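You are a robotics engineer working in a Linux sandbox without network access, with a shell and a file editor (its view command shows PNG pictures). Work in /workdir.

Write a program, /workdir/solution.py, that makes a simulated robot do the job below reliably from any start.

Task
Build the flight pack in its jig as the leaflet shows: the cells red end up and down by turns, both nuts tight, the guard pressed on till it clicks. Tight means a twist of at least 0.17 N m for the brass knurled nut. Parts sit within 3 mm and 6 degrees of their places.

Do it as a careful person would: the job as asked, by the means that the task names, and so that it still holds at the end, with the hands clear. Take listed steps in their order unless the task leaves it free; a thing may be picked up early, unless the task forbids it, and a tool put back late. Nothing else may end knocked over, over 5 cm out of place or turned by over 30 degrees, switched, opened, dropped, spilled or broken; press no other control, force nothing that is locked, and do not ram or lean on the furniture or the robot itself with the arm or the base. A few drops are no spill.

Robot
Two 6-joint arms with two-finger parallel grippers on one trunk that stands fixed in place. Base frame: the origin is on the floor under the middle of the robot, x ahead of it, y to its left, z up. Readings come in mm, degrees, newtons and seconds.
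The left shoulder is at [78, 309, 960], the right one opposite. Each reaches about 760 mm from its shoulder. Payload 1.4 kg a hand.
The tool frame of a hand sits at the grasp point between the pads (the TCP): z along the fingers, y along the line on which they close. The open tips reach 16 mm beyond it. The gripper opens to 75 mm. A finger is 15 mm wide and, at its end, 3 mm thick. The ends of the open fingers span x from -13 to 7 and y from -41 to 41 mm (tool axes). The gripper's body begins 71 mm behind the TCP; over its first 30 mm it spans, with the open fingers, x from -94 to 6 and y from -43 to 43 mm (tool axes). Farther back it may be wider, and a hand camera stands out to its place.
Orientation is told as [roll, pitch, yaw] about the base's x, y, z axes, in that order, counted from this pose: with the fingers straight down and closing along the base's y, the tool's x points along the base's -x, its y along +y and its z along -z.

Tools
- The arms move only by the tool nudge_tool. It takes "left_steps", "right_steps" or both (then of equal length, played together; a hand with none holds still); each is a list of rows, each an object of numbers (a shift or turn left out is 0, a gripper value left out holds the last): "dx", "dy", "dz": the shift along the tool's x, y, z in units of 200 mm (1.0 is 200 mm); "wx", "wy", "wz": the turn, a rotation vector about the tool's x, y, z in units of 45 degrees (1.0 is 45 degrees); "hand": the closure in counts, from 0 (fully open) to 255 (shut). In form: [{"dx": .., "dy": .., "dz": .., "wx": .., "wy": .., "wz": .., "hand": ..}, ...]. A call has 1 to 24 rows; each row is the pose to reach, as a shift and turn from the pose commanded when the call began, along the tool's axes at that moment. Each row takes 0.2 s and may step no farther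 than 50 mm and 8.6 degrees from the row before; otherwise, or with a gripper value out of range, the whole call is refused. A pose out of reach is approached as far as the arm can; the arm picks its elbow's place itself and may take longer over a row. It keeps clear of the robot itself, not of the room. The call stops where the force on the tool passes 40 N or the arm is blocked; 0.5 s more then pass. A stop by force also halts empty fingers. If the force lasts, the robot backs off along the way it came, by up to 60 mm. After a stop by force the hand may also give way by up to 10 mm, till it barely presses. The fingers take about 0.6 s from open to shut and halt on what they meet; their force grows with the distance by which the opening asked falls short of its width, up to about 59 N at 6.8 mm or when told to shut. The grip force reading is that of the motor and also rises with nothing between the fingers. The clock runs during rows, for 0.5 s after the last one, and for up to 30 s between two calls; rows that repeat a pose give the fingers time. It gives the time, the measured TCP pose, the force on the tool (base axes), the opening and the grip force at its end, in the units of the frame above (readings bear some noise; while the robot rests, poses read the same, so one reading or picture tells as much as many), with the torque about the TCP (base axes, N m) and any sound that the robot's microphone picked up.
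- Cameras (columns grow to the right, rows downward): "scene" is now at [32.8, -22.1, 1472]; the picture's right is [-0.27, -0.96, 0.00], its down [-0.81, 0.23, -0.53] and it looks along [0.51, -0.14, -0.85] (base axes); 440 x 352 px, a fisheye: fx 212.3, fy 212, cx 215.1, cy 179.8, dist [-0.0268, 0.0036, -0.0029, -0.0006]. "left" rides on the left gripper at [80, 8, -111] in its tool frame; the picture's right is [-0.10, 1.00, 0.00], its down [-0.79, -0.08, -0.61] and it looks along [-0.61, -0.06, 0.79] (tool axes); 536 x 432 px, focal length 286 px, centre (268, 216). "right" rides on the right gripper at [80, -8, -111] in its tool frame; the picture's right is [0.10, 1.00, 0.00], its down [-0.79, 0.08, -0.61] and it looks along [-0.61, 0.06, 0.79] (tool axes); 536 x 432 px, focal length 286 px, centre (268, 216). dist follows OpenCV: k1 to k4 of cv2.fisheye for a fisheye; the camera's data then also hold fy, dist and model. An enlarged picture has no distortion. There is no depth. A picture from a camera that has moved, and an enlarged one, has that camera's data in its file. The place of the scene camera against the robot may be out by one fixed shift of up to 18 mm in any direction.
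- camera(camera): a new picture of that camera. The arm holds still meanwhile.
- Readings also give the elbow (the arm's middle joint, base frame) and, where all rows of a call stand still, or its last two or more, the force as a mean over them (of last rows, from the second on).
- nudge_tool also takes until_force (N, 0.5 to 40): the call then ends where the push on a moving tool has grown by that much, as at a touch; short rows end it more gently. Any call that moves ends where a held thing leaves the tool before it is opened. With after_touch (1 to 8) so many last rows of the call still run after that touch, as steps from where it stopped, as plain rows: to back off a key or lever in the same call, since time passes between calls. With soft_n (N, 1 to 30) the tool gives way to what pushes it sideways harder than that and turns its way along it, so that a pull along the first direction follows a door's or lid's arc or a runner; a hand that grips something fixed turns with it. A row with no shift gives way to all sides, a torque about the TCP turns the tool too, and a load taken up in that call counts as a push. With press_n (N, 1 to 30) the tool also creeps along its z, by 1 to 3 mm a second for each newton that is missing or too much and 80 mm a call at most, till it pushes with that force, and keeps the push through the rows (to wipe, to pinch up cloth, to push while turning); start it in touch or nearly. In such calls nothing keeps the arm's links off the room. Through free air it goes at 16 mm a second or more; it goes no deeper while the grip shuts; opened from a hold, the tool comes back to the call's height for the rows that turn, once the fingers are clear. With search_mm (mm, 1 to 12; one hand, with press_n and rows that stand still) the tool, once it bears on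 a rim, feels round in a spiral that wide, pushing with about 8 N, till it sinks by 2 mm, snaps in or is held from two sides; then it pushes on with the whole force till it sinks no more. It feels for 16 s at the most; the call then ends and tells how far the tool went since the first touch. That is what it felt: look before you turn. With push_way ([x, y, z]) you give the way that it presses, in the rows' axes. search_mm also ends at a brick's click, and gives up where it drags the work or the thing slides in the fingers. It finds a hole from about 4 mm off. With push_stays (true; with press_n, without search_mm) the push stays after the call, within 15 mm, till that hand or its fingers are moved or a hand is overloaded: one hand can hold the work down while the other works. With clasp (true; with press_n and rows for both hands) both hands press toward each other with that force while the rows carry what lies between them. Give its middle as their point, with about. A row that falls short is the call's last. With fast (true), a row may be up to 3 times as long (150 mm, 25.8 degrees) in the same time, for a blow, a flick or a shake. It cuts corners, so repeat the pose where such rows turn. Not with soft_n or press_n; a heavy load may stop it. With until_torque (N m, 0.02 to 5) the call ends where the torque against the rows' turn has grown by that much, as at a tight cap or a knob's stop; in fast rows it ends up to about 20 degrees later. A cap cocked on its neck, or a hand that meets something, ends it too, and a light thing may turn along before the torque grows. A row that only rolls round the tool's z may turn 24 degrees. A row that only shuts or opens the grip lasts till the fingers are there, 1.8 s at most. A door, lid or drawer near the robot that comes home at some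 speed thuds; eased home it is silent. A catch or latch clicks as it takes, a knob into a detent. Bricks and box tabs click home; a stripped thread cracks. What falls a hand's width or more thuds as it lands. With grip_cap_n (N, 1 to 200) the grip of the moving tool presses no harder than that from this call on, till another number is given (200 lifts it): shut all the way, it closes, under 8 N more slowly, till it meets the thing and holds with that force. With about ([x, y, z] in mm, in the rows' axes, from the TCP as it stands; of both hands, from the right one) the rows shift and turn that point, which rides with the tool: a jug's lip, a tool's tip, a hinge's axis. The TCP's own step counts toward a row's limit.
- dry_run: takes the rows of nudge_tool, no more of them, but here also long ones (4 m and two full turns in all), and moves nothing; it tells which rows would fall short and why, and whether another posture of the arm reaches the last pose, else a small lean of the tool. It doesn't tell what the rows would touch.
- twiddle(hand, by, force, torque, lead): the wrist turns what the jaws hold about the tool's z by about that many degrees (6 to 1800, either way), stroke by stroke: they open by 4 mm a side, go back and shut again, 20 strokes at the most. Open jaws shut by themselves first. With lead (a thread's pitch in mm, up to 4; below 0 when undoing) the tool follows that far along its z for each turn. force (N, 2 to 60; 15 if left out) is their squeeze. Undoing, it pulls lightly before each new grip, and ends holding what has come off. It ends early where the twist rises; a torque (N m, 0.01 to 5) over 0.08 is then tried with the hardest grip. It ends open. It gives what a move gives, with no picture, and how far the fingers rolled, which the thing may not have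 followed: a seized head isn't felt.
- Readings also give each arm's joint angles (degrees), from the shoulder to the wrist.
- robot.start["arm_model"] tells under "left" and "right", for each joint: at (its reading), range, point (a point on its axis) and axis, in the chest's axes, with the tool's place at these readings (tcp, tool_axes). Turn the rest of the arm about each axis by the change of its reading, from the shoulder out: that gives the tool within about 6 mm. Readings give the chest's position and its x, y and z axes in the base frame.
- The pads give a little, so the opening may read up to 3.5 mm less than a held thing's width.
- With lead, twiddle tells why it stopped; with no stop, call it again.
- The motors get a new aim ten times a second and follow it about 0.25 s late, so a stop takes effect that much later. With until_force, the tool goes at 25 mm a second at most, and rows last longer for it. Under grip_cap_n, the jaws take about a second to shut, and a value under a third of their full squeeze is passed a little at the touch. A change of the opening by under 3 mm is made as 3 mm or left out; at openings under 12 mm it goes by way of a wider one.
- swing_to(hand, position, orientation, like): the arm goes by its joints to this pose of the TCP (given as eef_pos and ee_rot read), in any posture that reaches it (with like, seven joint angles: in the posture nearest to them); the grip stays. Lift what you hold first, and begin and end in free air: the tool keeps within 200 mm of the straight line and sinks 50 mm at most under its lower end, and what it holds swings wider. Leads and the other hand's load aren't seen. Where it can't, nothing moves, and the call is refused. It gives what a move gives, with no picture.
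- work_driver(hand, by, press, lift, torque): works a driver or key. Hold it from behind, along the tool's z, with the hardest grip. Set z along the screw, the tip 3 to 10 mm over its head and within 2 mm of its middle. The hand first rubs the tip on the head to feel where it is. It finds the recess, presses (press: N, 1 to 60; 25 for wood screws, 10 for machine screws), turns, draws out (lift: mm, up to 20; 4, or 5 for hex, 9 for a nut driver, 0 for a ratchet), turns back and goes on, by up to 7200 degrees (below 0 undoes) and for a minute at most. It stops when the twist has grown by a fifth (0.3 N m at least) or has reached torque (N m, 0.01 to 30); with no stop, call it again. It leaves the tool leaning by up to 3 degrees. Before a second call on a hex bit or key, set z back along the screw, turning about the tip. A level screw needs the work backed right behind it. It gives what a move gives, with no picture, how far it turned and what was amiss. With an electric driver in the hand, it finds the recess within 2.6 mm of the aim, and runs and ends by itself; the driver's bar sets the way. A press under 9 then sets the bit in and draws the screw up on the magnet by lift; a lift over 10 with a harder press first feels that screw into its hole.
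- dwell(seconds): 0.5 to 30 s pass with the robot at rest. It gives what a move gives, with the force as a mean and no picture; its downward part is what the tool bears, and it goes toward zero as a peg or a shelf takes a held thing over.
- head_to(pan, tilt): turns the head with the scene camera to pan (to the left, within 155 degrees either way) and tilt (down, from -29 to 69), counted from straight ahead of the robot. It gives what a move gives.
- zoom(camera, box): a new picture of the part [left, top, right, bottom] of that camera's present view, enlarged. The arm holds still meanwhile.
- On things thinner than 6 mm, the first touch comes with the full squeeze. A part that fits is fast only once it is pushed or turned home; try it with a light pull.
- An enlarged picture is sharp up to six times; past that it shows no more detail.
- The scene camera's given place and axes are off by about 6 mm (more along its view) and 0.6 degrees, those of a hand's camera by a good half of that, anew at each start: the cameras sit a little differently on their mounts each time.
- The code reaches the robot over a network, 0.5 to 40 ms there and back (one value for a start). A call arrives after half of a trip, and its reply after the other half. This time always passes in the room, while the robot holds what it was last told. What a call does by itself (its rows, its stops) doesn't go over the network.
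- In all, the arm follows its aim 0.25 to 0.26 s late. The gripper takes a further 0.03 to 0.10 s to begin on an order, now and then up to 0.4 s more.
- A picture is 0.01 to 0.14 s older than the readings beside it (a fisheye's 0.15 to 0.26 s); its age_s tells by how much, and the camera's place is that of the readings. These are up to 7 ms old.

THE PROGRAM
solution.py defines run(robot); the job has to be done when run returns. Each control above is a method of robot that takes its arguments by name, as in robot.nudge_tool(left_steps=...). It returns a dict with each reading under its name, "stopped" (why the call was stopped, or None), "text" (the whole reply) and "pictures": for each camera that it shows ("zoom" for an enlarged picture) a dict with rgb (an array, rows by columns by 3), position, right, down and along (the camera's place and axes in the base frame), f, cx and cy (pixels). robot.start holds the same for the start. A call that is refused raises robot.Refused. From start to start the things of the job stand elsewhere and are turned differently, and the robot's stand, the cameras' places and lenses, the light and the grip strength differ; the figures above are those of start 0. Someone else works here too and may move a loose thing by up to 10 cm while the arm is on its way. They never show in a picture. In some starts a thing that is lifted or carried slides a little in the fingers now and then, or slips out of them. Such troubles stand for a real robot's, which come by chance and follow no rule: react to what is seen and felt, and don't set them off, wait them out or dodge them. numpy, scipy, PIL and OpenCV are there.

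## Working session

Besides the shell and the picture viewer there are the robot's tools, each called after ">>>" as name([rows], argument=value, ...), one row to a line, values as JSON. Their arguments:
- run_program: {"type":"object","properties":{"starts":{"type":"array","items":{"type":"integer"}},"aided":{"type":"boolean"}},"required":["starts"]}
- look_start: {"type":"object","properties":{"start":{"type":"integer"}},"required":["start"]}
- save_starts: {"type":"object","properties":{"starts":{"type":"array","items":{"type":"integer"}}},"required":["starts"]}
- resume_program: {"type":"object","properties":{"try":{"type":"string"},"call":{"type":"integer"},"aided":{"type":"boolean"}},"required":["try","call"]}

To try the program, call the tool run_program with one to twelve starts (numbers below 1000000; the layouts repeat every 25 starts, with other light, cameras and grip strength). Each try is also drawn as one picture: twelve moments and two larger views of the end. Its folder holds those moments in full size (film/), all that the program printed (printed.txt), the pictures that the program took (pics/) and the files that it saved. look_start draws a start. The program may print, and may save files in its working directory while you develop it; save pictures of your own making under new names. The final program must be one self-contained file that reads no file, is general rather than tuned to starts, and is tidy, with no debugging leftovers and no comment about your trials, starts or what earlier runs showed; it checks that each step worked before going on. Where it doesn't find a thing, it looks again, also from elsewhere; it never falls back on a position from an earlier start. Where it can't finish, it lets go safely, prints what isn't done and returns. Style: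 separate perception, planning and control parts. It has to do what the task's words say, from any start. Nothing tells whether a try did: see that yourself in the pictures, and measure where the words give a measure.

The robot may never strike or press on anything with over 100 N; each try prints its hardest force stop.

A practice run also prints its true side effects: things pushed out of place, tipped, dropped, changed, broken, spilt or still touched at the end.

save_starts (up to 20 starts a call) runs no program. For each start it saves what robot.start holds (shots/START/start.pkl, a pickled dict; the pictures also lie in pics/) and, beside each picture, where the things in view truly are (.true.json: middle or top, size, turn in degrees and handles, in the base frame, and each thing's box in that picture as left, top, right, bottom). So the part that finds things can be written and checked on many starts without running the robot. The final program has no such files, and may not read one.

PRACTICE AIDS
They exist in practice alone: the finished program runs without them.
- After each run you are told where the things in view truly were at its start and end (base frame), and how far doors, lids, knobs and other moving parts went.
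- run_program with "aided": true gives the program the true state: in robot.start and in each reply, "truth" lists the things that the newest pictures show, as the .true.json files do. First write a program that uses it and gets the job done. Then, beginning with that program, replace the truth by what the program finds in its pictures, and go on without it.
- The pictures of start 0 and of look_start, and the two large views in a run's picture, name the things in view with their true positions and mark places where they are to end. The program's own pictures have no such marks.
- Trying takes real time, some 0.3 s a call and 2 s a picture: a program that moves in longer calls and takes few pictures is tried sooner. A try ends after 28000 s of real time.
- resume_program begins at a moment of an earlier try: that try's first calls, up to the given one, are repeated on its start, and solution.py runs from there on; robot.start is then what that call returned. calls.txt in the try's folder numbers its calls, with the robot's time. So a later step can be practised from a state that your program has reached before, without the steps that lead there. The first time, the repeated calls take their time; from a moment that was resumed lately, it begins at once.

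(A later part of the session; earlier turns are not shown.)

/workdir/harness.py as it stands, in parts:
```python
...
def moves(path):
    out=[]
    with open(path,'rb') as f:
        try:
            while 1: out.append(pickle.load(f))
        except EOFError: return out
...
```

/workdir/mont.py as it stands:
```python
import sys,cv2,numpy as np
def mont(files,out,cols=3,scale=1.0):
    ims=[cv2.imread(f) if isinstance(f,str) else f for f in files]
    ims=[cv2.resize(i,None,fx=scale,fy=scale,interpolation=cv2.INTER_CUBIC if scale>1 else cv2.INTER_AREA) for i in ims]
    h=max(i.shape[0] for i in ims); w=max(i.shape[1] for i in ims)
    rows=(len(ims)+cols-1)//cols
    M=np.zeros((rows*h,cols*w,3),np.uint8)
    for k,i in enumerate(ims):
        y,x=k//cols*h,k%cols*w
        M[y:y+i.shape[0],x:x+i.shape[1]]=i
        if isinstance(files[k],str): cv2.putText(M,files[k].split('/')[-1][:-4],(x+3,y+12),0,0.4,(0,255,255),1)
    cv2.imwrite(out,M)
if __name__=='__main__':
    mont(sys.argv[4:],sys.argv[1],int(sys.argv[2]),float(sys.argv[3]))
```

```bash
cd /workdir; cat src/e_fit.py src/g_scene.py
```

```text
# ======================================================================================
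# Perception
# ======================================================================================

TABLE_Z = 740.0
DARK = 14.0
PALETTE = np.array(list(COLOURS.values()), np.float32)
TO_TONE = np.array([[0.3, 0.5, 0.2], [1, -1, 0], [-0.5, -0.5, 1]], np.float32)


def tone(rgb):
    """Logarithmic brightness and two colour ratios."""
    return np.log(np.maximum(rgb, 0) + DARK) @ TO_TONE.T


def likeness(seen, expected):
    """How well tones match, from 0 to 1; shade changes brightness and weakens colour."""
    colour = expected[..., 1:]
    strength = np.linalg.norm(colour, axis=-1)
    way = colour / np.maximum(strength, 1e-3)[..., None]
    miss = seen[..., 1:] - colour
    along = (miss * way).sum(-1)
    across = (miss * miss).sum(-1) - along * along
    cost = (((seen[..., 0] - expected[..., 0]) / 0.55) ** 2 + (along / (0.13 + 0.28 * strength)) ** 2
            + across / (0.11 + 0.09 * strength) ** 2)
    return 1 / (1 + cost / 3) ** 2


def table_colour(rgb):
    """The commonest bright, nearly neutral colour of a picture."""
    pixels = rgb[::4, ::4].reshape(-1, 3).astype(np.float32)
    t = tone(pixels)
    keep = (t[:, 0] > np.percentile(t[:, 0], 60)) & (np.abs(t[:, 1]) < 0.3) & (np.abs(t[:, 2]) < 0.3)
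    return np.median(pixels[keep], axis=0) if keep.sum() > 50 else np.full(3, 170.0, np.float32)


def camera_pose(picture):
    return pose(picture['position'], orthonormal(np.array([picture[k] for k in ('right', 'down', 'along')]).T))


class View:
    """A white-balanced picture and the frame of its camera."""

    def __init__(self, picture, camera):
        self.camera, self.f = camera, picture['f']
        self.centre = np.array([picture['cx'], picture['cy']]) - 0.5
        self.size = np.array(picture['rgb'].shape[1::-1])
        self.raw = picture['rgb']
        self.balance(table_colour(self.raw))

    def balance(self, white):
        self.rgb = self.raw.astype(np.float32) * (200 / np.asarray(white, np.float32))

    def project(self, points):
        local = apply(inverse(self.camera.world), points)
        return self.centre + self.f * local[..., :2] / np.maximum(local[..., 2:], 1.0)

    def rays(self, pixels):
        flat = (pixels - self.centre) / self.f
        return unit(np.concatenate([flat, np.ones_like(flat[..., :1])], -1) @ self.camera.world[:3, :3].T)

    def at_height(self, pixels, z):
        eye, rays = self.camera.world[:3, 3], self.rays(np.asarray(pixels, float))
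        return eye + rays * (z - eye[2]) / rays[..., 2:]

    def inside(self, pixels, border):
        return ((pixels > border) & (pixels < self.size - 1 - border)).all(-1)

    def sample(self, pixels, image=None):
        return cv2.remap(self.rgb if image is None else image, pixels.astype(np.float32), None, cv2.INTER_LINEAR,
                         borderMode=cv2.BORDER_REPLICATE)


def cast(bodies, eye, rays):
    """The first surface along each ray: distance, material, face, flatness and body number."""
    depth = np.where(rays[:, 2] < -0.01, (TABLE_Z - eye[2]) / np.minimum(rays[:, 2], -0.01), 1e4)
    material, face = np.zeros(len(rays), int), np.zeros(len(rays), int)
    level, owner = np.ones(len(rays), bool), np.full(len(rays), -1)
    for number, body in enumerate(bodies):
        back = inverse(body.world)
        origin, dirs = apply(back, eye), rays @ back[:3, :3].T + 1e-9
        near, far = slab(origin, 1 / dirs, body.shape.low, body.shape.high)
        near, far = near.max(1), far.min(1)
        k = np.flatnonzero((near < far) & (near < depth) & (far > 0))
        if len(k):
            t, m, f, flat = body.shape.cast(origin, dirs[k])
            won = t < depth[k]
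            k = k[won]
            depth[k], material[k], face[k], level[k] = t[won], m[won], f[won] + 1000 * (number + 1), flat[won]
            owner[k] = number
    return depth, material, face, level, owner


class Edges:
    """The visible edge points of some bodies in one view, with the colours expected on both sides."""

    def __init__(self, view, targets, bodies):
        self.view, self.targets = view, targets
        eye = view.camera.world[:3, 3]
        points, tangents, owner, index = [], [], [], []
        for number, body in enumerate(targets):
            p, t, counts = body.shape.edges(apply(inverse(body.world), eye))
            points.append(apply(body.world, p[counts]))
            tangents.append(t[counts] @ body.world[:3, :3].T)
            owner.append(np.full(counts.sum(), number))
            index.append(np.flatnonzero(counts))
        self.points, tangents = np.vstack(points), np.vstack(tangents)
        self.owner, self.index = np.concatenate(owner), np.concatenate(index)
        self.pixels = view.project(self.points)
        along = view.project(self.points + tangents * 0.1) - self.pixels
        self.normals = unit(along)[:, ::-1] * (1, -1)
        self.length = np.linalg.norm(along, axis=1) * 10
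        self.keep(view.inside(self.pixels, 4))
        distance = np.linalg.norm(self.points - eye, axis=1)
        self.keep(cast(bodies, eye, unit(self.points - eye))[0] > distance - 0.5)
        offsets = np.array([-2.6, -0.7, 0.7, 2.6])
        beside = self.pixels[:, None] + self.normals[:, None] * offsets[:, None]
        _, material, face, level, _ = (a.reshape(-1, 4) for a in cast(bodies, eye, view.rays(beside).reshape(-1, 3)))
        self.material, self.level = material[:, [0, 3]], level[:, [0, 3]]
        self.tones = tone(PALETTE[self.material, 1 - self.level])
        contrast = np.linalg.norm(self.tones[:, 1] - self.tones[:, 0], axis=1)
        kind = material * 2 + level
        clean = (kind[:, 0] == kind[:, 1]) & (kind[:, 2] == kind[:, 3])
        crease = self.material[:, 0] == self.material[:, 1]
        self.weight = np.where(clean, 1, 0.15) * np.where(crease, 0.5, 1) * np.clip(self.length, 0.2, 1)
        by_robot = (self.material == MATERIALS.index('robot')).any(1)
        of_robot = np.array([isinstance(body.shape, Hull) for body in targets])[self.owner]
        self.keep((contrast > 0.12) & (face[:, 1] != face[:, 2]) & (of_robot | ~by_robot))

    def keep(self, mask):
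        for name, value in list(vars(self).items()):
            if isinstance(value, np.ndarray):
                setattr(self, name, value[mask])

    def __len__(self):
        return len(self.points)

    def scores(self, before, after, tones):
        """How much a step between two tones looks like the expected edge, from 0 to 1."""
        step, wanted = after - before, tones[..., 1, :] - tones[..., 0, :]
        size = np.linalg.norm(step, axis=-1) + 1e-6
        cosine = (step * wanted).sum(-1) / (size * np.linalg.norm(wanted, axis=-1))
        a, b = likeness(before, tones[..., 0, :]), likeness(after, tones[..., 1, :])
        match = np.sqrt(np.maximum(a, b) * (0.1 + 0.9 * np.minimum(a, b)))
        return match * np.clip(0.45 + 0.55 * cosine, 0.05, 1) * size / (size + 0.15)

    def search(self, reach):
        """Edge candidates along each normal: their offsets in pixels and their scores."""
        steps = np.arange(-reach - 4, reach + 4.01, 0.5)
        line = self.pixels[:, None] + self.normals[:, None] * steps[:, None]
        sideways = (self.normals[:, ::-1] * (1, -1))[:, None]
        rgb = sum(self.view.sample(line + sideways * k) for k in (-1.2, 0, 1.2)) / 3
        tones = tone(rgb)
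        n = len(steps)
        before = (tones[:, 2:n - 14] + tones[:, 4:n - 12]) / 2
        after = (tones[:, 12:n - 4] + tones[:, 14:n - 2]) / 2
        slope = 2 * (rgb[:, 8:n - 6] - rgb[:, 6:n - 8]) + 2 * (rgb[:, 9:n - 5] - rgb[:, 5:n - 9]) \
            + (rgb[:, 10:n - 4] - rgb[:, 4:n - 10])
        slope = np.linalg.norm(slope, axis=-1)
        left, middle, right = slope[:, :-2], slope[:, 1:-1], slope[:, 2:]
        peak = (middle >= left) & (middle > right) & (middle > 18)
        score = np.where(peak, self.scores(before, after, self.tones[:, None]), 0)
        offset = steps[8:n - 8] + 0.25 * (right - left) / np.maximum(2 * middle - left - right, 1e-6)
        best = np.argsort(-score, axis=1)[:, :4]
        self.score = np.take_along_axis(score, best, 1)
        self.offset = np.where(self.score > 0, np.take_along_axis(offset, best, 1), 1e3)

    def pull(self):
        """Pixels that each point moves along its normal for each mm of shift in the world."""
        camera = self.view.camera.world
        local = apply(inverse(camera), self.points)
        slant = (self.normals * local[:, :2]).sum(1) / local[:, 2]
        return (np.c_[self.normals, -slant] * self.view.f / local[:, 2:]) @ camera[:3, :3].T

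    def jacobian(self, frames):
        pull = self.pull()
        out = np.zeros((len(self), 6 * len(frames)))
        for k, frame in enumerate(frames):
            sign = np.array([float(frame in body.chain()) for body in self.targets])[self.owner]
            sign -= frame in self.view.camera.chain()
            world = frame.world
            moment = np.cross(self.points - world[:3, 3], pull)
            out[:, 6 * k:6 * k + 6] = sign[:, None] * np.c_[pull @ world[:3, :3], moment @ world[:3, :3]]
        return out

    def choose(self, predicted, width):
        """The likeliest candidate of each point: its offset and the trust in it."""
        fit = self.score / (1 + ((self.offset - predicted[:, None]) / width) ** 2) ** 2
        best = fit.argmax(1)[:, None]
        return np.take_along_axis(self.offset, best, 1)[:, 0], np.take_along_axis(fit, best, 1)[:, 0]

    def best_shift(self, reach):
        """The shift of all points in the picture, up to so many pixels, that suits the edges best."""
        stride = max(1.5, reach / 14)
        tones = tone(cv2.GaussianBlur(self.view.rgb, (0, 0), 0.5 * stride))
        k = np.linspace(0, len(self) - 1, min(len(self), 260)).astype(int)
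        grid = np.arange(-reach, reach + 0.1, stride)
        shifts = np.stack(np.meshgrid(grid, grid), -1).reshape(-1, 2)
        spots, gap = self.pixels[k, None] + shifts, self.normals[k, None] * (1 + 0.6 * stride)
        score = self.scores(self.view.sample(spots - gap, tones), self.view.sample(spots + gap, tones),
                            self.tones[k, None])
        ways = (np.arctan2(*self.normals[k].T) // (np.pi / 4)).astype(int) % 4
        total = (1 / np.sqrt(np.bincount(ways)[ways])) @ score
        return shifts[np.argmax(total * (1 - 0.1 * (shifts ** 2).sum(1) / reach ** 2))]


class Fit:
    """Moves the free frames, within their spreads, till the bodies' edges lie on those in the views."""

    NOISE = 1.0

    def __init__(self, views, targets, bodies, free):
        self.views, self.targets, self.bodies = views, targets, bodies
        self.frames = list(free)
        self.prior = [frame.local if frame.home is None else frame.home for frame in self.frames]
        self.stiffness = np.diag(1 / np.concatenate([free[frame] for frame in self.frames]) ** 2)
        self.information = self.stiffness
        self.edges = []

    def move(self, step):
        for k, frame in enumerate(self.frames):
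            frame.local = nudged(frame.local, step[6 * k:6 * k + 6])

    def solve(self, jacobian, offset, weight):
        strain = np.concatenate([twist_between(p, f.local) for p, f in zip(self.prior, self.frames)])
        weighted = jacobian.T * (weight / self.NOISE ** 2)
        self.information = weighted @ jacobian + self.stiffness
        return np.linalg.solve(self.information, weighted @ offset - self.stiffness @ strain)

    def coarse(self, reach_mm, targets=None, views=None):
        """Brings the targets near their place in each view by a plain search in the picture."""
        rows, offsets = [], []
        for view in views or self.views:
            edges = Edges(view, targets or self.targets, self.bodies)
            if len(edges) > 12:
                scale = np.median(np.linalg.norm(edges.pull(), axis=1))
                rows.append(edges.jacobian(self.frames))
                offsets.append(edges.normals @ edges.best_shift(min(reach_mm * scale, 120)))
        if rows:
            offset = np.concatenate(offsets)
            self.move(self.solve(np.vstack(rows), offset, np.full(len(offset), 2 / len(offset))))
        return self

    def refine(self, *reaches):
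        """One round of edge search for each reach in pixels."""
        for reach in reaches:
            self.edges = [e for e in (Edges(view, self.targets, self.bodies) for view in self.views) if len(e)]
            if not self.edges:
                break
            for edges in self.edges:
                edges.search(reach)
            blocks = [edges.jacobian(self.frames) for edges in self.edges]
            jacobian, weight = np.vstack(blocks), np.concatenate([e.weight for e in self.edges])
            step = np.zeros(jacobian.shape[1])
            for width in np.geomspace(reach, max(0.9, reach / 6), 7):
                chosen = [e.choose(block @ step, width) for e, block in zip(self.edges, blocks)]
                offset, trust = (np.concatenate(c) for c in zip(*chosen))
                step = self.solve(jacobian, offset, weight * trust / max(1, width / 2) ** 2)
            for edges, block in zip(self.edges, blocks):
                edges.found, edges.trust = edges.choose(block @ step, 1.5)
                edges.miss = edges.found - block @ step
            self.move(step)
        return self

    def support(self, body, views=None):
        """The share of a body's visible edge that was found where the fit has it, and its point count."""
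        found = total = 0.0
        for edges in self.edges:
            if views is None or edges.view in views:
                mine = edges.owner == self.targets.index(body)
                found += edges.weight[mine] @ (edges.trust[mine] > 0.16)
                total += edges.weight[mine].sum()
        return found / max(total, 1e-6), total

    def covariance(self, frame):
        k = 6 * self.frames.index(frame)
        return np.linalg.inv(self.information)[k:k + 6, k:k + 6]


FLAT = spread((6, 6, 0.01), (0.01, 0.01, 6))
PROPPED = spread((6, 6, 0.5), (3, 4, 6))
GUIDED = spread((0.5, 0.5, 3), 3)


class Trouble(Exception):
    """A step did not work out as planned."""


def fisheye_pixels(picture, directions):
    """Where directions in a fisheye camera's axes show in its picture."""
    across = np.hypot(directions[:, 0], directions[:, 1])
    angle = np.arctan2(across, directions[:, 2])
    radius = angle * (1 + sum(k * angle ** (2 * i + 2) for i, k in enumerate(picture['dist'])))
    flat = directions[:, :2] * (radius / np.maximum(across, 1e-9))[:, None]
    return flat * (picture['f'], picture['fy']) + (picture['cx'], picture['cy'])


def zoom_box(pixels, size, least):
    """A box of the picture's proportions round some pixels, at least that wide and inside the picture."""
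    size = np.asarray(size, float)
    low, high = np.clip(pixels.min(0), 0, size), np.clip(pixels.max(0), 0, size)
    half = size / 2 * min(1, max(((high - low) / size).max(), least / size[0]))
    middle = np.clip((low + high) / 2, half, size - half)
    return [int(v) for v in np.r_[middle - half, middle + half]]


def support_plane(under, half):
    """Slopes and height of the lowest plane over some points and over the table, for a foot of these half sizes."""
    if not len(under):
        return np.zeros(3)
    under = np.vstack([under, box_points((-half[0], half[0]), (-half[1], half[1]), [0])])
    steepest = 0.4 if half[0] > 30 else 0.1
    return linprog([0, 0, 1], -np.c_[under[:, :2], np.ones(len(under))], -under[:, 2],
                   bounds=[(-steepest, steepest), (-0.1, 0.1), (0, None)]).x


def perches(body, eye, others):
    """The poses along a line of sight in which a body rests on other things; the last is that on the bare table."""
    axes, size = levelled(body.world[:3, :3]), body.shape.high - body.shape.low
    along = axes[:, np.argmax(size * (np.abs(axes[2]) < 0.5))]
    turn = rot(UP * np.arctan2(along[1], along[0]))
    half = np.abs(turn.T @ axes) @ size / 2
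    points = np.vstack([np.zeros((0, 3))] + [other.skin for other in others])
    ray = (body.centre - eye) / (body.centre - eye)[2]

    def placed(height, slopes=(0, 0)):
        tipped = turn @ rot(np.arctan([slopes[1], -slopes[0], 0])) @ turn.T @ axes
        return pose(eye + ray * (TABLE_Z + height + half[2] - eye[2]) - tipped @ body.shape.centre, tipped)

    found = []
    for height in np.arange(99, 2, -3.0) if others else []:
        under = (points - apply(placed(height), body.shape.centre) * (1, 1, 0) - UP * TABLE_Z) @ turn
        *slopes, level = support_plane(under[(np.abs(under[:, :2]) < half[:2] - 1).all(1)], half)
        if abs(level - height) < 1.8:
            found.append(placed(level, slopes))
    return found + [placed(0)]


def variants(body):
    """Poses that could be taken for a body's own from afar."""
    if body.name in ('nut', 'guard'):
        turns = [rot(UP * yaw) @ resting(body.name, rest)[:3, :3]
                 for rest in RESTS[body.name] for yaw in distinct_yaws(body.name, rest, 30)]
    else:
        flip = rot((np.pi, 0, 0) if body.name == 'cell' else (0, 0, np.pi))
        turns = [body.world[:3, :3], body.world[:3, :3] @ flip]
    return [pose(body.centre - axes @ body.shape.centre, axes) for axes in turns]


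def grounded(body):
    """The pose of a body that has sunk straight down and lies flat on the table."""
    return perches(body, body.centre + UP * 500, [])[-1]


def is_propped(body, height=1.0):
    return body.centre[2] > apply(grounded(body), body.shape.centre)[2] + height


class Scene:
    """What is known of the things on the table, and the head camera that looks at them."""

    LIKELY, SURE = 0.25, 0.5

    def __init__(self, robot):
        self.robot = robot
        self.bodies, self.walls, self.leaflet, self.front = [], [], None, None
        self.lens = self.head = self.camera = self.jig = self.rack = None
        self.stale = False

    def named(self, name):
        return [body for body in self.bodies if body.name == name]

    def loose(self, name=None):
        return [body for body in self.bodies
                if body.parent is None and body.name in STOCK and name in (None, body.name)]

    def lacks(self, name):
        return len(self.named(name)) < STOCK[name]

    def base_for(self, slot):
        """The frame that a slot is given in; the shell's place in the jig stands in for the shell till it is there."""
        if slot is SHELL_SLOT:
            return self.jig
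        seated = [shell for shell in self.named('shell') if shell.parent is self.jig]
        return seated[0] if seated else Frame(SHELL_SLOT.local, self.jig)

    def aim_head(self, pan, tilt):
        self.robot.head_to(pan=pan, tilt=tilt)
        self.robot.dwell(seconds=1)
        self.lens = self.robot.camera(camera='scene')['pictures']['scene']
        given = camera_pose(self.lens)
        self.head = Frame(pose(given[:3, 3]))
        self.camera = Frame(pose(axes=given[:3, :3]), self.head)

    def view(self, points, least=74):
        """An enlarged picture from the head that holds these points."""
        pixels = fisheye_pixels(self.lens, apply(inverse(self.camera.world), points))
        box = zoom_box(pixels, self.lens['rgb'].shape[1::-1], least)
        return View(self.robot.zoom(camera='scene', box=box)['pictures']['zoom'], self.camera)

    def close_view(self, body):
        return self.view(np.vstack([body.outline + shift for shift in box_points((-15, 15), (-15, 15), [0])]))

    def overview(self):
        """A map from enlarged pictures of the whole table."""
        return Map([self.view(np.array(box_points((340, 740), (y - 170, y + 170), [TABLE_Z])))
                    for y in (-330, 0, 330)])

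    def settle(self, body, views, freedom, hiding=()):
        """Fits one body to the views and tells how well it is borne out, from 0 to 1."""
        bodies, parent = [*(b for b in self.bodies if b is not body), *hiding, body], body.parent
        stand = Frame(pose(body.centre, rot(UP * yaw_of(body.world))))
        body.attach(stand)
        fit = Fit(views, [body], bodies, {stand: freedom}).coarse(14).refine(8, 5, 3, 2)
        body.attach(parent)
        share, count = fit.support(body)
        return share * min(1, count / 20) * agreement(body, views, bodies)

    def best_of(self, name, places, views, hiding=(), guided=False):
        """The body of that kind that the views bear out best near one of the places, and how well."""
        best, free = (0.0, None), name in STOCK and not guided
        for place in places:
            body = Body(name, SHAPES[name], place)
            seeing = [view for view in views if view.inside(view.project(body.centre), 0)] or views
            for body.local in perches(body, seeing[0].camera.world[:3, 3], self.bodies) if free else [place]:
                propped = free and (is_propped(body) or name == 'board')
                quality = self.settle(body, views, GUIDED if guided else PROPPED if propped else FLAT, hiding)
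                quality *= 0.88 if propped else 1
                quality *= 1 if body.world[2, 2] > 0.7 or name == 'cell' else 0.92
                if quality > best[0]:
                    best = (quality, Body(name, body.shape, body.local))
        return best

    def rough_finds(self, name, chart, hiding=()):
        """Bodies of that kind that a map suggests, with how well they are borne out."""
        found = []
        for rest in RESTS.get(name, [UPRIGHT])[:2 if name in ('nut', 'guard') else 3]:
            yaws = distinct_yaws(name, rest, 5 if SHAPES[name].high[0] > 30 else 12)
            candidates = chart.candidates(SHAPES[name], resting(name, rest), yaws, 3)
            found += [self.best_of(name, [place], chart.views, hiding)
                      for score, place in candidates if score > 0.7 * candidates[0][0]]
        return sorted((find for find in found if find[0] > 0.08), key=lambda find: -find[0])

    def find(self, name, chart, hints=(), hiding=()):
        """Adds the best supported new part of that kind, if any; the head looks closely at each likely place."""
        best = (self.LIKELY, None)
        for place in hints:
            views = [self.close_view(Body(name, SHAPES[name], place))]
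            best = max(best, self.best_of(name, [place], views, guided=True), key=lambda find: find[0])
        tried = []
        for _, body in self.rough_finds(name, chart, hiding) if best[0] < self.SURE else []:
            if len(tried) < 3 and all(np.linalg.norm(body.centre - centre) > 8 for centre in tried):
                tried.append(body.centre)
                views = chart.views if hiding else [self.close_view(body)]
                best = max(best, self.best_of(name, variants(body), views, hiding), key=lambda find: find[0])
                if best[0] > self.SURE:
                    break
        if best[1] is not None:
            self.bodies.append(best[1])
            chart.explain([best[1]])
        return best[1]

    def fill_rack(self, views):
        """A cell for each hole of the rack that shows one, the right way up."""
        cells = [Body('cell', SHAPES['cell'], self.rack.world @ pose((x, y, 4))) for x, y in RACK_HOLES]
        self.bodies += cells
        scores = {}
        for cell in cells:
            options = [cell.local @ resting('cell', rest) for rest in (UPRIGHT, OVER)]
            both = []
            for cell.local in options:
                both.append(agreement(cell, views, self.bodies))
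            cell.local, scores[cell] = options[int(np.argmax(both))], max(both)
            if scores[cell] < 0.3:
                self.bodies.remove(cell)
        while len(self.named('cell')) > STOCK['cell']:
            self.bodies.remove(min(self.loose('cell'), key=scores.get))

    def take_stock(self, chart, slot=None):
        """Finds all loose parts anew, also in the slot at hand; one that the head cannot see keeps its place."""
        before = self.loose()
        self.bodies = [body for body in self.bodies if body not in before]
        self.fill_rack(chart.views)
        chart.explain(self.bodies)
        for name in STOCK:
            hints = []
            if slot is not None and slot.name == name:
                place = self.base_for(slot).world @ slot.local
                hints = [shifted(place, UP * height) for height in (0, slot.entry / 2, slot.entry)]
            while self.lacks(name) and self.find(name, chart, hints):
                hints = []
        for body in before:
            if self.lacks(body.name) and self.is_hidden(body) and (slot is None or slot.name != body.name):
                self.bodies.append(body)
        for board in self.loose('board'):
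            others = [body for body in self.bodies if body is not board]
            places = perches(board, self.camera.world[:3, 3], others)
            if board.local[2, 3] < TABLE_Z + 30:
                board.local = next(place for place in places if place[2, 3] < TABLE_Z + 30)
        self.stale = False

    def is_hidden(self, body):
        eye = self.camera.world[:3, 3]
        rays = body.skin - eye
        return np.mean(cast(self.bodies, eye, unit(rays))[0] < np.linalg.norm(rays, axis=1) - 5) > 0.5

    def survey(self, pan, tilt):
        """Finds the fixtures, the parts and the edges of the room, and corrects the head camera's height and tilt."""
        self.aim_head(pan, tilt)
        self.bodies, chart = [], self.overview()
        for name in ('jig', 'rack', 'stand'):
            found = [body for quality, body in self.rough_finds(name, chart)[:1] if quality > self.LIKELY]
            self.bodies += found
            chart.explain(found)
        if not (self.named('jig') and self.named('rack')):
            raise Trouble('the jig or the rack was not found')
        self.jig, self.rack = self.bodies[:2]
        self.take_stock(chart)
        self.adjust(chart.views)
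        self.find_room(chart)

    def adjust(self, views):
        free = {self.head: spread((0.01, 0.01, 12), (0.6, 0.6, 0.01))}
        for body in self.bodies:
            if body.name == 'cell' and body.lies_on(self.rack):
                body.attach(self.rack)
            else:
                free[body] = lying_spread((PROPPED if is_propped(body) else FLAT) * (3, 3, 1, 1, 1, 1), body.world)
        Fit(views, self.bodies, self.bodies, free).refine(5, 3, 2, 2)
        for cell in self.named('cell'):
            cell.attach(None)

    def find_room(self, chart):
        """The walls of the corner and the leaflet show as dark lines where they meet the table."""
        jig = self.jig.world[:3, 3]
        self.walls = [chart.dark_line(jig, way * DEG, np.arange(280, 500, 2.5), 260, [0], [way * 6.5])
                      for way in (-45, 45)]
        foot = chart.dark_line(jig, 0, np.arange(90, 240, 2.0), 430, np.arange(-6, 6.1) * DEG, np.arange(-40, 41, 10))
        self.leaflet = Body('leaflet', SHAPES['leaflet'], foot @ flat_pose(0, 0, 0, -90 * DEG))
        self.front = chart.front_edge(jig)
```

```bash
cd /workdir; cat src/b_shapes.py src/f_find.py; cat eng.py; ls runs | tail -20
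```

```text
class Prism:
    """An upright box (half sizes hx, hy, corner radius r) or cylinder (radius r alone)."""

    def __init__(self, material, z0, z1, x=0.0, y=0.0, hx=None, hy=None, r=0.0, rims='tb', sides=True):
        self.material, self.z0, self.z1, self.x, self.y, self.r = material, z0, z1, x, y, r
        self.round = hx is None
        self.hx, self.hy = (r, r) if self.round else (hx, hy)
        self.rims, self.sides = rims, sides

    def outline(self, step):
        """Points and tangents along the outline, without the rounded corners of a box."""
        if self.round:
            count = max(12, int(round(2 * np.pi * self.r / step / 4)) * 4)
            a = (np.arange(count) + 0.5) * 2 * np.pi / count
            return self.r * np.c_[np.cos(a), np.sin(a)] + (self.x, self.y), np.c_[-np.sin(a), np.cos(a)]
        points, tangents = [], []
        for axis, half, other in ((0, self.hx, self.hy), (1, self.hy, self.hx)):
            along = stations(self.r - half, half - self.r, step)
            for side in (-other, other):
                p = np.c_[along, np.full(len(along), side)]
                points.append(p if axis == 0 else p[:, ::-1])
                tangents.append(np.tile(np.eye(2)[axis], (len(along), 1)))
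        return np.vstack(points) + (self.x, self.y), np.vstack(tangents)

    def skin(self, step):
        """Points spread over the surface."""
        x, y, z = (np.linspace(low, high, int((high - low) / step) + 2)
                   for low, high in ((-self.hx, self.hx), (-self.hy, self.hy), (self.z0, self.z1)))
        if self.round:
            rim, face = self.outline(step)[0], np.array(box_points(x, y))
            face = face[np.hypot(*face.T) < self.r]
        else:
            rim = np.array(box_points(x, y[[0, -1]]) + box_points(x[[0, -1]], y)) + (self.x, self.y)
            face = np.array(box_points(x[1:-1], y[1:-1])).reshape(-1, 2)
        rings = [(rim, height) for height in z] + [(face + (self.x, self.y), height) for height in z[[0, -1]]]
        return np.vstack([np.c_[xy, np.full(len(xy), height)] for xy, height in rings])

    def uprights(self):
        """Centres of the upright roundings, whose silhouettes depend on the view."""
        if self.round:
            return [(self.x, self.y, 0, 0)]
        return [(self.x + i * (self.hx - self.r), self.y + j * (self.hy - self.r), i, j)
                for i in (-1, 1) for j in (-1, 1)]


def box_points(*spans):
    return list(itertools.product(*spans))


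def stations(low, high, step):
    """Evenly spread positions between two ends; short stretches get them closer together."""
    length = high - low
    if length < 0.8:
        return np.zeros(0)
    count = int(round(max(length / (2 * step), min(length / step * 1.4, 8), 1)))
    return low + length * (np.arange(count) + 0.5) / count


def prism_table(prisms):
    return np.array([[p.x, p.y, p.hx, p.hy, p.z0, p.z1, p.round] for p in prisms], float).reshape(-1, 7)


def slab(origin, inverse_dir, low, high):
    a, b = (low - origin) * inverse_dir, (high - origin) * inverse_dir
    return np.minimum(a, b), np.maximum(a, b)


def prism_spans(table, origin, dirs):
    """Where rays enter and leave each prism, and through which face (0 x, 1 y, 2 end)."""
    x, y, hx, hy, z0, z1, is_round = table.T
    dx, dy, dz = dirs.T[:, :, None]
    x_in, x_out = slab(origin[0], 1 / dx, x - hx, x + hx)
    y_in, y_out = slab(origin[1], 1 / dy, y - hy, y + hy)
    k = is_round > 0
    if k.any():
        ox, oy = origin[0] - x[k], origin[1] - y[k]
        a, b = dx * dx + dy * dy, dx * ox + dy * oy
        disc = b * b - a * (ox * ox + oy * oy - hx[k] ** 2)
        root = np.where(disc > 0, np.sqrt(np.abs(disc)), -1.0)
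        x_in[:, k], x_out[:, k] = (-b - root) / a, (-b + root) / a
        y_in[:, k], y_out[:, k] = -np.inf, np.inf
    z_in, z_out = slab(origin[2], 1 / dz, z0, z1)
    t_in = np.maximum(np.maximum(x_in, y_in), z_in)
    t_out = np.minimum(np.minimum(x_out, y_out), z_out)
    return t_in, t_out, 2 * (t_in == z_in) + (t_in == y_in), 2 * (t_out == z_out) + (t_out == y_out)


class Shape:
    """Solid prisms; the holes pierce the first of them, the marks are painted on."""

    def __init__(self, solids, holes=(), marks=(), step=2.5):
        self.solids, self.holes, self.marks = list(solids), list(holes), list(marks)
        drawn = self.solids + self.marks
        self.table, self.hole_table = prism_table(drawn), prism_table(self.holes)
        self.materials = np.array([MATERIALS.index(p.material) for p in drawn])
        t = self.table
        self.low = np.r_[(t[:, :2] - t[:, 2:4]).min(0), t[:, 4].min()]
        self.high = np.r_[(t[:, :2] + t[:, 2:4]).max(0), t[:, 5].max()]
        self.corners = np.array(box_points(*zip(self.low, self.high)))
        points, tangents, self.upright = [], [], []
        for p in drawn + self.holes:
            xy, tangent = p.outline(step)
            for z in [z for z, rim in ((p.z1, 't'), (p.z0, 'b')) if rim in p.rims]:
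                points.append(np.c_[xy, np.full(len(xy), z)])
                tangents.append(np.c_[tangent, np.zeros(len(xy))])
            if p.sides:
                self.upright += [(*u, p.r, z) for u in p.uprights() for z in stations(p.z0, p.z1, step)]
        self.points, self.tangents = np.vstack(points), np.vstack(tangents)
        self.upright = np.array(self.upright).reshape(-1, 6)
        self.skin = np.vstack([p.skin(max(step, 4.0)) for p in self.solids])
        self.centre = (self.low + self.high) / 2

    def edges(self, eye):
        """Points and tangents of the edges for an eye at that place; the last item tells which count."""
        x, y, i, j, r, z = np.tile(self.upright, (2, 1)).T
        side = np.repeat([1, -1], len(self.upright))
        dx, dy = eye[0] - x, eye[1] - y
        a = np.arctan2(dy, dx) + side * np.arccos(np.clip(r / np.maximum(np.hypot(dx, dy), 1e-6), 0, 1))
        outer = (np.cos(a) * i >= 0) & (np.sin(a) * j >= 0)
        points = np.vstack([self.points, np.c_[x + r * np.cos(a), y + r * np.sin(a), z]])
        tangents = np.vstack([self.tangents, np.tile(UP, (len(x), 1))])
        return points, tangents, np.r_[np.ones(len(self.points), bool), outer]

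    def cast(self, origin, dirs):
        """Distance, material, face number and flatness of the first surface along each ray."""
        t_in, t_out, face, _ = prism_spans(self.table, origin, dirs)
        rows = np.arange(len(dirs))
        if self.holes:
            h_in, h_out, _, h_face = prism_spans(self.hole_table, origin, dirs)
            inside = (h_in <= t_in[:, :1] + 0.01) & (t_in[:, :1] < h_out)
            which, through = inside.argmax(1), inside.any(1)
            t_in[:, 0] = np.where(through, h_out[rows, which], t_in[:, 0])
            face[:, 0] = np.where(through, h_face[rows, which] + 4, face[:, 0])
        t_in[(t_in >= t_out - 0.005) | (t_in < 0)] = np.inf
        first = t_in.argmin(1)
        face = face[rows, first]
        return t_in[rows, first], self.materials[first], first * 8 + face, face % 4 >= 2


class Hull:
    """A convex piece of the gripper; its edges are those of its silhouette."""

    def __init__(self, points, step=1.5):
        self.corners = np.array(points, float)
        hull = ConvexHull(self.corners)
        self.planes = np.unique(hull.equations.round(5), axis=0)
        self.low, self.high = self.corners.min(0), self.corners.max(0)
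        rows = []
        for i, j in itertools.combinations(range(len(points)), 2):
            faces = [k for k, face in enumerate(hull.simplices) if i in face and j in face]
            if len(faces) == 2:
                a, b = self.corners[[i, j]]
                rows += [np.r_[a + unit(b - a) * s, unit(b - a), hull.equations[faces].ravel()]
                         for s in stations(0, np.linalg.norm(b - a), step)]
        self.points, self.tangents, self.face_a, self.face_b = np.split(np.array(rows), [3, 6, 10], axis=1)

    def edges(self, eye):
        return self.points, self.tangents, (self.face_a @ np.r_[eye, 1]) * (self.face_b @ np.r_[eye, 1]) < 0

    def cast(self, origin, dirs):
        slope = dirs @ self.planes[:, :3].T
        t = -(self.planes[:, :3] @ origin + self.planes[:, 3]) / np.where(slope == 0, 1e-12, slope)
        t_in = np.where(slope < 0, t, -np.inf).max(1)
        t_out = np.where(slope >= 0, t, np.inf).min(1)
        zeros = np.zeros(len(dirs), int)
        return np.where((t_in < t_out) & (t_in > 0), t_in, np.inf), zeros + MATERIALS.index('robot'), zeros, zeros > 0


class Body(Frame):
    def __init__(self, name, shape, local, parent=None):
        super().__init__(local, parent)
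        self.name, self.shape = name, shape

    @property
    def centre(self):
        return apply(self.world, self.shape.centre)

    @property
    def outline(self):
        return apply(self.world, self.shape.corners)

    @property
    def skin(self):
        return apply(self.world, self.shape.skin)

    def lies_on(self, other):
        planes = ConvexHull(other.outline[:, :2], qhull_options='QJ').equations
        over = self.skin[(self.skin[:, :2] @ planes[:, :2].T + planes[:, 2]).max(1) < 0]
        return len(over) > 0 and over[:, 2].min() > other.outline[:, 2].min() + 3


SORTED_MATERIALS = ('table', 'black', 'grey', 'wood', 'red', 'orange', 'green', 'yellow', 'blue', 'teal', 'brass')
LOOKALIKES = dict(brass=('wood', 'gold', 'copper', 'yellow', 'orange'), red=('orange',), blue=('grey',),
                  green=('teal',), teal=('green',), black=('grey',))


def image_grid(view, stride):
    columns, rows = (np.arange(0, size, stride) + (stride - 1) / 2 for size in view.size // stride * stride)
    return np.stack(np.meshgrid(columns, rows), -1)


class Map:
    """Where each material shows in some views, as seen from above; what known bodies explain is left out."""

    CELL = 2.0

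    def __init__(self, views):
        self.views = views
        self.xy = np.stack(np.meshgrid(np.arange(280, 790, self.CELL), np.arange(-620, 620, self.CELL),
                                       indexing='ij'), -1)
        palette = tone(np.array([COLOURS[name][0] for name in SORTED_MATERIALS], np.float32))
        self.chances, self.layers = [], {}
        for view in views:
            chance = likeness(tone(view.sample(image_grid(view, 2)))[:, :, None], palette) ** 2
            self.chances.append(chance / (chance.sum(-1, keepdims=True) + 0.003))

    def explain(self, bodies):
        self.layers = {}
        for view, chance in zip(self.views, self.chances):
            rays = view.rays(image_grid(view, 2)).reshape(-1, 3)
            _, material, _, _, owner = cast(bodies, view.camera.world[:3, 3], rays)
            material = np.where(owner >= 0, material, -1).reshape(chance.shape[:2])
            for k, name in enumerate(SORTED_MATERIALS):
                explained = np.isin(material, [MATERIALS.index(m) for m in (name, 'robot', *LOOKALIKES.get(name, ()))])
                chance[..., k] *= cv2.dilate(explained.astype(np.uint8), np.ones((3, 3))) == 0

    def brightness(self, points):
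        light = np.full(points.shape[:2], np.nan)
        for view in self.views:
            pixels = view.project(points)
            light = np.where(view.inside(pixels, 0), tone(view.sample(pixels))[..., 0], light)
        return light

    def front_edge(self, start):
        """The x at which the table's bright top ends, from a start on it toward the robot."""
        x, y = np.arange(-60, -300, -3.0), np.arange(-300, 301, 6.0)
        light = self.brightness(start + np.array(box_points(x, y, [0])).reshape(len(x), -1, 3))
        light = np.percentile(np.nan_to_num(light), 80, axis=1)
        return start[0] + x[np.argmax(np.r_[light[:-1] < np.median(light[:20]) - 0.2, True])]

    def dark_line(self, start, way, across, length, turns, slides):
        """The nearest marked dark line on the table from a start; it runs square to the way, give or take the turns."""
        along, lines = np.arange(-length / 2, length / 2, 6.0), []
        for turn, slide in itertools.product(turns, slides):
            axes = rot(UP * (way + turn))
            points = start + np.array(box_points(across, along + slide, [0])) @ axes.T
            light = self.brightness(points.reshape(len(across), -1, 3))
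            dip = np.nan_to_num(np.clip(np.minimum(light[:-8], light[8:]) - light[4:-4], -0.05, 0.15)).mean(1)
            lines += [(d, a, pose(start + axes @ (a, slide, 0), axes)) for d, a in zip(dip, across[4:-4])]
        strongest = max(line[0] for line in lines)
        nearest = min(a for d, a, _ in lines if d >= 0.6 * strongest)
        return max((line for line in lines if line[1] <= nearest + 8), key=lambda line: line[0])[2]

    def layer(self, name, height):
        if (name, height) not in self.layers:
            points = np.dstack([self.xy, np.full(self.xy.shape[:2], TABLE_Z + height)])
            out = np.zeros(self.xy.shape[:2], np.float32)
            for view, chance in zip(self.views, self.chances):
                pixels = view.project(points)
                plane = np.ascontiguousarray(chance[..., SORTED_MATERIALS.index(name)])
                out = np.maximum(out, view.sample((pixels - 0.5) / 2, plane) * view.inside(pixels, 0))
            self.layers[name, height] = out
        return self.layers[name, height]

    def stencils(self, shape, rest):
        """Weights for each material and height of a shape seen from above, with a margin that counts against it."""
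        half = int(np.linalg.norm(apply(rest, shape.corners)[:, :2], axis=1).max() / self.CELL) + 5
        line = np.arange(-half, half + 1) * self.CELL
        spots = np.stack(np.meshgrid(line, line, [0.0], indexing='ij'), -1).reshape(-1, 3)
        eye, back = UP * 5000, inverse(rest)
        depth, material, _, _ = shape.cast(apply(back, eye), unit(spots - eye) @ back[:3, :3].T + 1e-9)
        hit = np.isfinite(depth).reshape(len(line), -1)
        height = np.round((5000 - np.minimum(depth, 5000)) / 5).reshape(hit.shape) * 5
        masks = {}
        for name in SORTED_MATERIALS:
            mine = hit & (material.reshape(hit.shape) == MATERIALS.index(name))
            for z in np.unique(height[mine]):
                if (mine & (height == z)).sum() >= min(10, hit.sum() / 4):
                    masks[name, z] = (mine & (height == z)).astype(np.float32)
        if shape is SHAPES['cell'] and abs(rest[2, 2]) > 0.5:
            for name, z in (('teal', 8), ('teal', 26), ('teal', 44), ('red', 58)):
                masks[name, round(apply(rest, UP * z)[2])] = hit.astype(np.float32)
        total = sum(np.sqrt(mask.sum()) for mask in masks.values())
        out = {key: mask / np.sqrt(mask.sum()) / total for key, mask in masks.items()}
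        main = max(masks, key=lambda key: masks[key].sum())
        margin = (cv2.dilate(masks[main], np.ones((7, 7))) > 0) & (cv2.dilate(masks[main], np.ones((3, 3))) == 0)
        margin &= ~hit | (material.reshape(hit.shape) != MATERIALS.index(main[0]))
        out[main] = out[main] - 0.6 * margin / max(margin.sum(), 1)
        return out

    def candidates(self, shape, rest, yaws, count):
        """The likeliest places of a shape that rests in that way, with their scores."""
        stencils = self.stencils(shape, rest)
        best, best_yaw = np.full(self.xy.shape[:2], -1.0), np.zeros(self.xy.shape[:2])
        for yaw in yaws:
            score = 0
            for key, stencil in stencils.items():
                middle = (len(stencil) - 1) / 2
                turn = cv2.getRotationMatrix2D((middle, middle), yaw / DEG, 1)
                turned = cv2.warpAffine(stencil.astype(np.float32), turn, stencil.shape)
                score = score + cv2.filter2D(self.layer(*key), -1, turned, borderType=cv2.BORDER_CONSTANT)
            best_yaw[score > best] = yaw
            best = np.maximum(best, score)
        found = []
        for _ in range(count):
            at = np.unravel_index(best.argmax(), best.shape)
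            if best[at] < 0.08:
                break
            found.append((best[at], flat_pose(*self.xy[at], TABLE_Z, best_yaw[at]) @ rest))
            best[np.linalg.norm(self.xy - self.xy[at], axis=-1) < 14] = -1
        return found


def agreement(body, views, bodies):
    """How well the colours inside a body's outline match it, from 0 to 1; each material has a say."""
    match, materials = [], []
    for view in views:
        corners = view.project(body.outline)
        low, high = np.maximum(corners.min(0), 0), np.minimum(corners.max(0), view.size - 1)
        if (high - low).min() > 3:
            stride = max(1.0, np.sqrt(np.prod(high - low) / 5000))
            grid = np.stack(np.meshgrid(*(np.arange(a, b, stride) for a, b in zip(low, high))), -1)
            _, material, _, level, owner = cast(bodies, view.camera.world[:3, 3], view.rays(grid).reshape(-1, 3))
            expected = PALETTE[material, 1 - level]
            mine = owner == bodies.index(body)
            match.append(likeness(tone(view.sample(grid)).reshape(-1, 3), tone(expected))[mine])
            materials.append(material[mine])
    if not sum(map(len, match)):
        return 0.0
    match, materials = np.concatenate(match), np.concatenate(materials)
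    return float(np.average(match, weights=np.bincount(materials)[materials] ** -0.5))


import types,glob,sys,numpy as np,cv2
np.set_printoptions(precision=2,suppress=True,linewidth=200)
def load(files=None):
    E=types.ModuleType('E'); sys.modules['E']=E
    for f in sorted(glob.glob('/workdir/src/*.py')):
        if files is None or f.split('/')[-1][0] in files: exec(compile(open(f).read(),f,'exec'),E.__dict__)
    return E
def draw(E,view,targets,bodies,scale=2,edges=None):
    im=cv2.resize(np.ascontiguousarray(view.raw[:,:,::-1]),None,fx=scale,fy=scale,interpolation=cv2.INTER_CUBIC)
    e=E.Edges(view,targets,bodies)
    if len(e):
        e.search(3); o,t=e.choose(np.zeros(len(e)),1.5)
        for p,tt,w in zip(e.pixels,t,e.weight):
            c=((p+0.5)*scale-0.5)*16
            cv2.circle(im,(int(c[0]),int(c[1])),int(16*(1.2 if w>0.3 else 0.6)),(0,255,0) if tt>0.16 else (255,0,255),-1,cv2.LINE_AA,4)
    return im
034_start17
034_start18
034_start19
035_start1
036_start10
036_start11
036_start13
036_start16
036_start17
036_start19
036_start2
036_start9
037_start0
037_start2
037_start3
037_start4
038_start3
038_start4
039_start3
039_start4
```

View /workdir/start0/pics/000_scene.png

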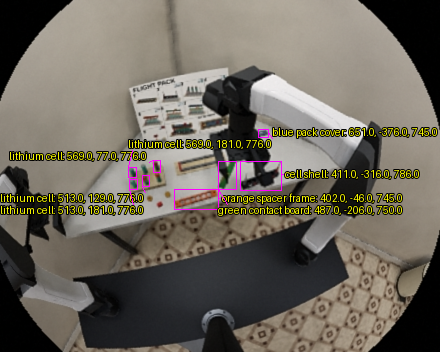

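```bash
cd /workdir; ls runs/039_start3 runs/037_start0 | head -60; grep -l "out of reach" -r runs/03[5-9]*/calls.txt runs/03[5-9]*/printed.txt runs/03[5-9]*/trace.txt 2>/dev/null; python3 - <<'E'
import sys; sys.path.insert(0,'/workdir')
from harness import *
import glob
for p in glob.glob('runs/03[89]*/moves.pkl'):
    for m in moves(p):
        if 'reach' in m[3]['text'] or m[3].get('stopped'): print(p,m[0],m[1],m[3]['text'][:600]); print()
E
```

```text
runs/037_start0:
calls.txt
ck_0028.pkl
ck_0080.pkl
ck_0167.pkl
ck_0246.pkl
ck_0303.pkl
ck_0363.pkl
ck_0421.pkl
ck_0480.pkl
ck_0538.pkl
ck_0596.pkl
ck_0609.pkl
ck_0644.pkl
ck_0704.pkl
ck_0758.pkl
ck_0791.pkl
ck_0824.pkl
ck_0857.pkl
ck_0888.pkl
ck_0923.pkl
ck_0954.pkl
film
film.png
o0032.jpg
o0035.jpg
o0038.jpg
o0041.jpg
o0045.jpg
o0049.jpg
o0053.jpg
o0057.jpg
o0061.jpg
o0065.jpg
o0069.jpg
o0074.jpg
o0080.jpg
o0085.jpg
o0089.jpg
o0093.jpg
o0097.jpg
o0102.jpg
o0111.jpg
o0115.jpg
o0119.jpg
o0123.jpg
o0127.jpg
o0131.jpg
o0135.jpg
o0139.jpg
o0143.jpg
o0148.jpg
o0154.jpg
o0172.jpg
o0175.jpg
o0178.jpg
o0182.jpg
o0187.jpg
o0197.jpg
o0201.jpg
runs/039_start4/moves.pkl 3 nudge_tool time_s: 19.3
left_eef_pos: [198.8, 480.2, 982.0]
left_ee_rot: [0.5, -0.7, 45.0]
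left_contact_force: [-0.2, -0.2, 0.4]
left_ft_torque: [-0.02, 0.03, -0.01]
left_width: 75.0
left_grasp_force: 0.0
left_joint angles: [-51.0, -0.9, 0.0, 105.0, 75.2, 90.4, -5.9]
left_elbow: [70.0, 312.1, 1223.9]
right_eef_pos: [102.2, -365.7, 963.3]
right_ee_rot: [-1.0, -1.0, -45.0]
right_contact_force: [-0.2, -1.0, 1.9]
right_ft_torque: [0.01, 0.0, 0.02]
right_width: 75.0
right_grasp_force: 0.1
right_joint angles: [-51.8, -35.5, 0.0, 132.6, 81.8, 90.8, -6.8]
right_elbow: [-22.9, -194.9, 1175.1]
right hand out of re

runs/039_start4/moves.pkl 4 nudge_tool time_s: 20.0
left_eef_pos: [198.8, 480.2, 982.0]
left_ee_rot: [0.5, -0.7, 45.0]
left_contact_force: [-0.6, -1.6, -0.5]
left_ft_torque: [0.03, 0.02, -0.02]
left_width: 75.0
left_grasp_force: 0.0
left_joint angles: [-51.0, -0.9, 0.0, 105.0, 75.2, 90.4, -5.9]
left_elbow: [70.0, 312.1, 1223.9]
right_eef_pos: [102.2, -365.7, 963.3]
right_ee_rot: [-1.0, -1.0, -45.0]
right_contact_force: [-0.4, -1.1, 0.9]
right_ft_torque: [0.02, -0.02, 0.01]
right_width: 75.0
right_grasp_force: 0.2
right_joint angles: [-51.8, -35.5, 0.0, 132.6, 81.8, 90.8, -6.8]
right_elbow: [-22.9, -194.9, 1175.1]
right hand out of 
```

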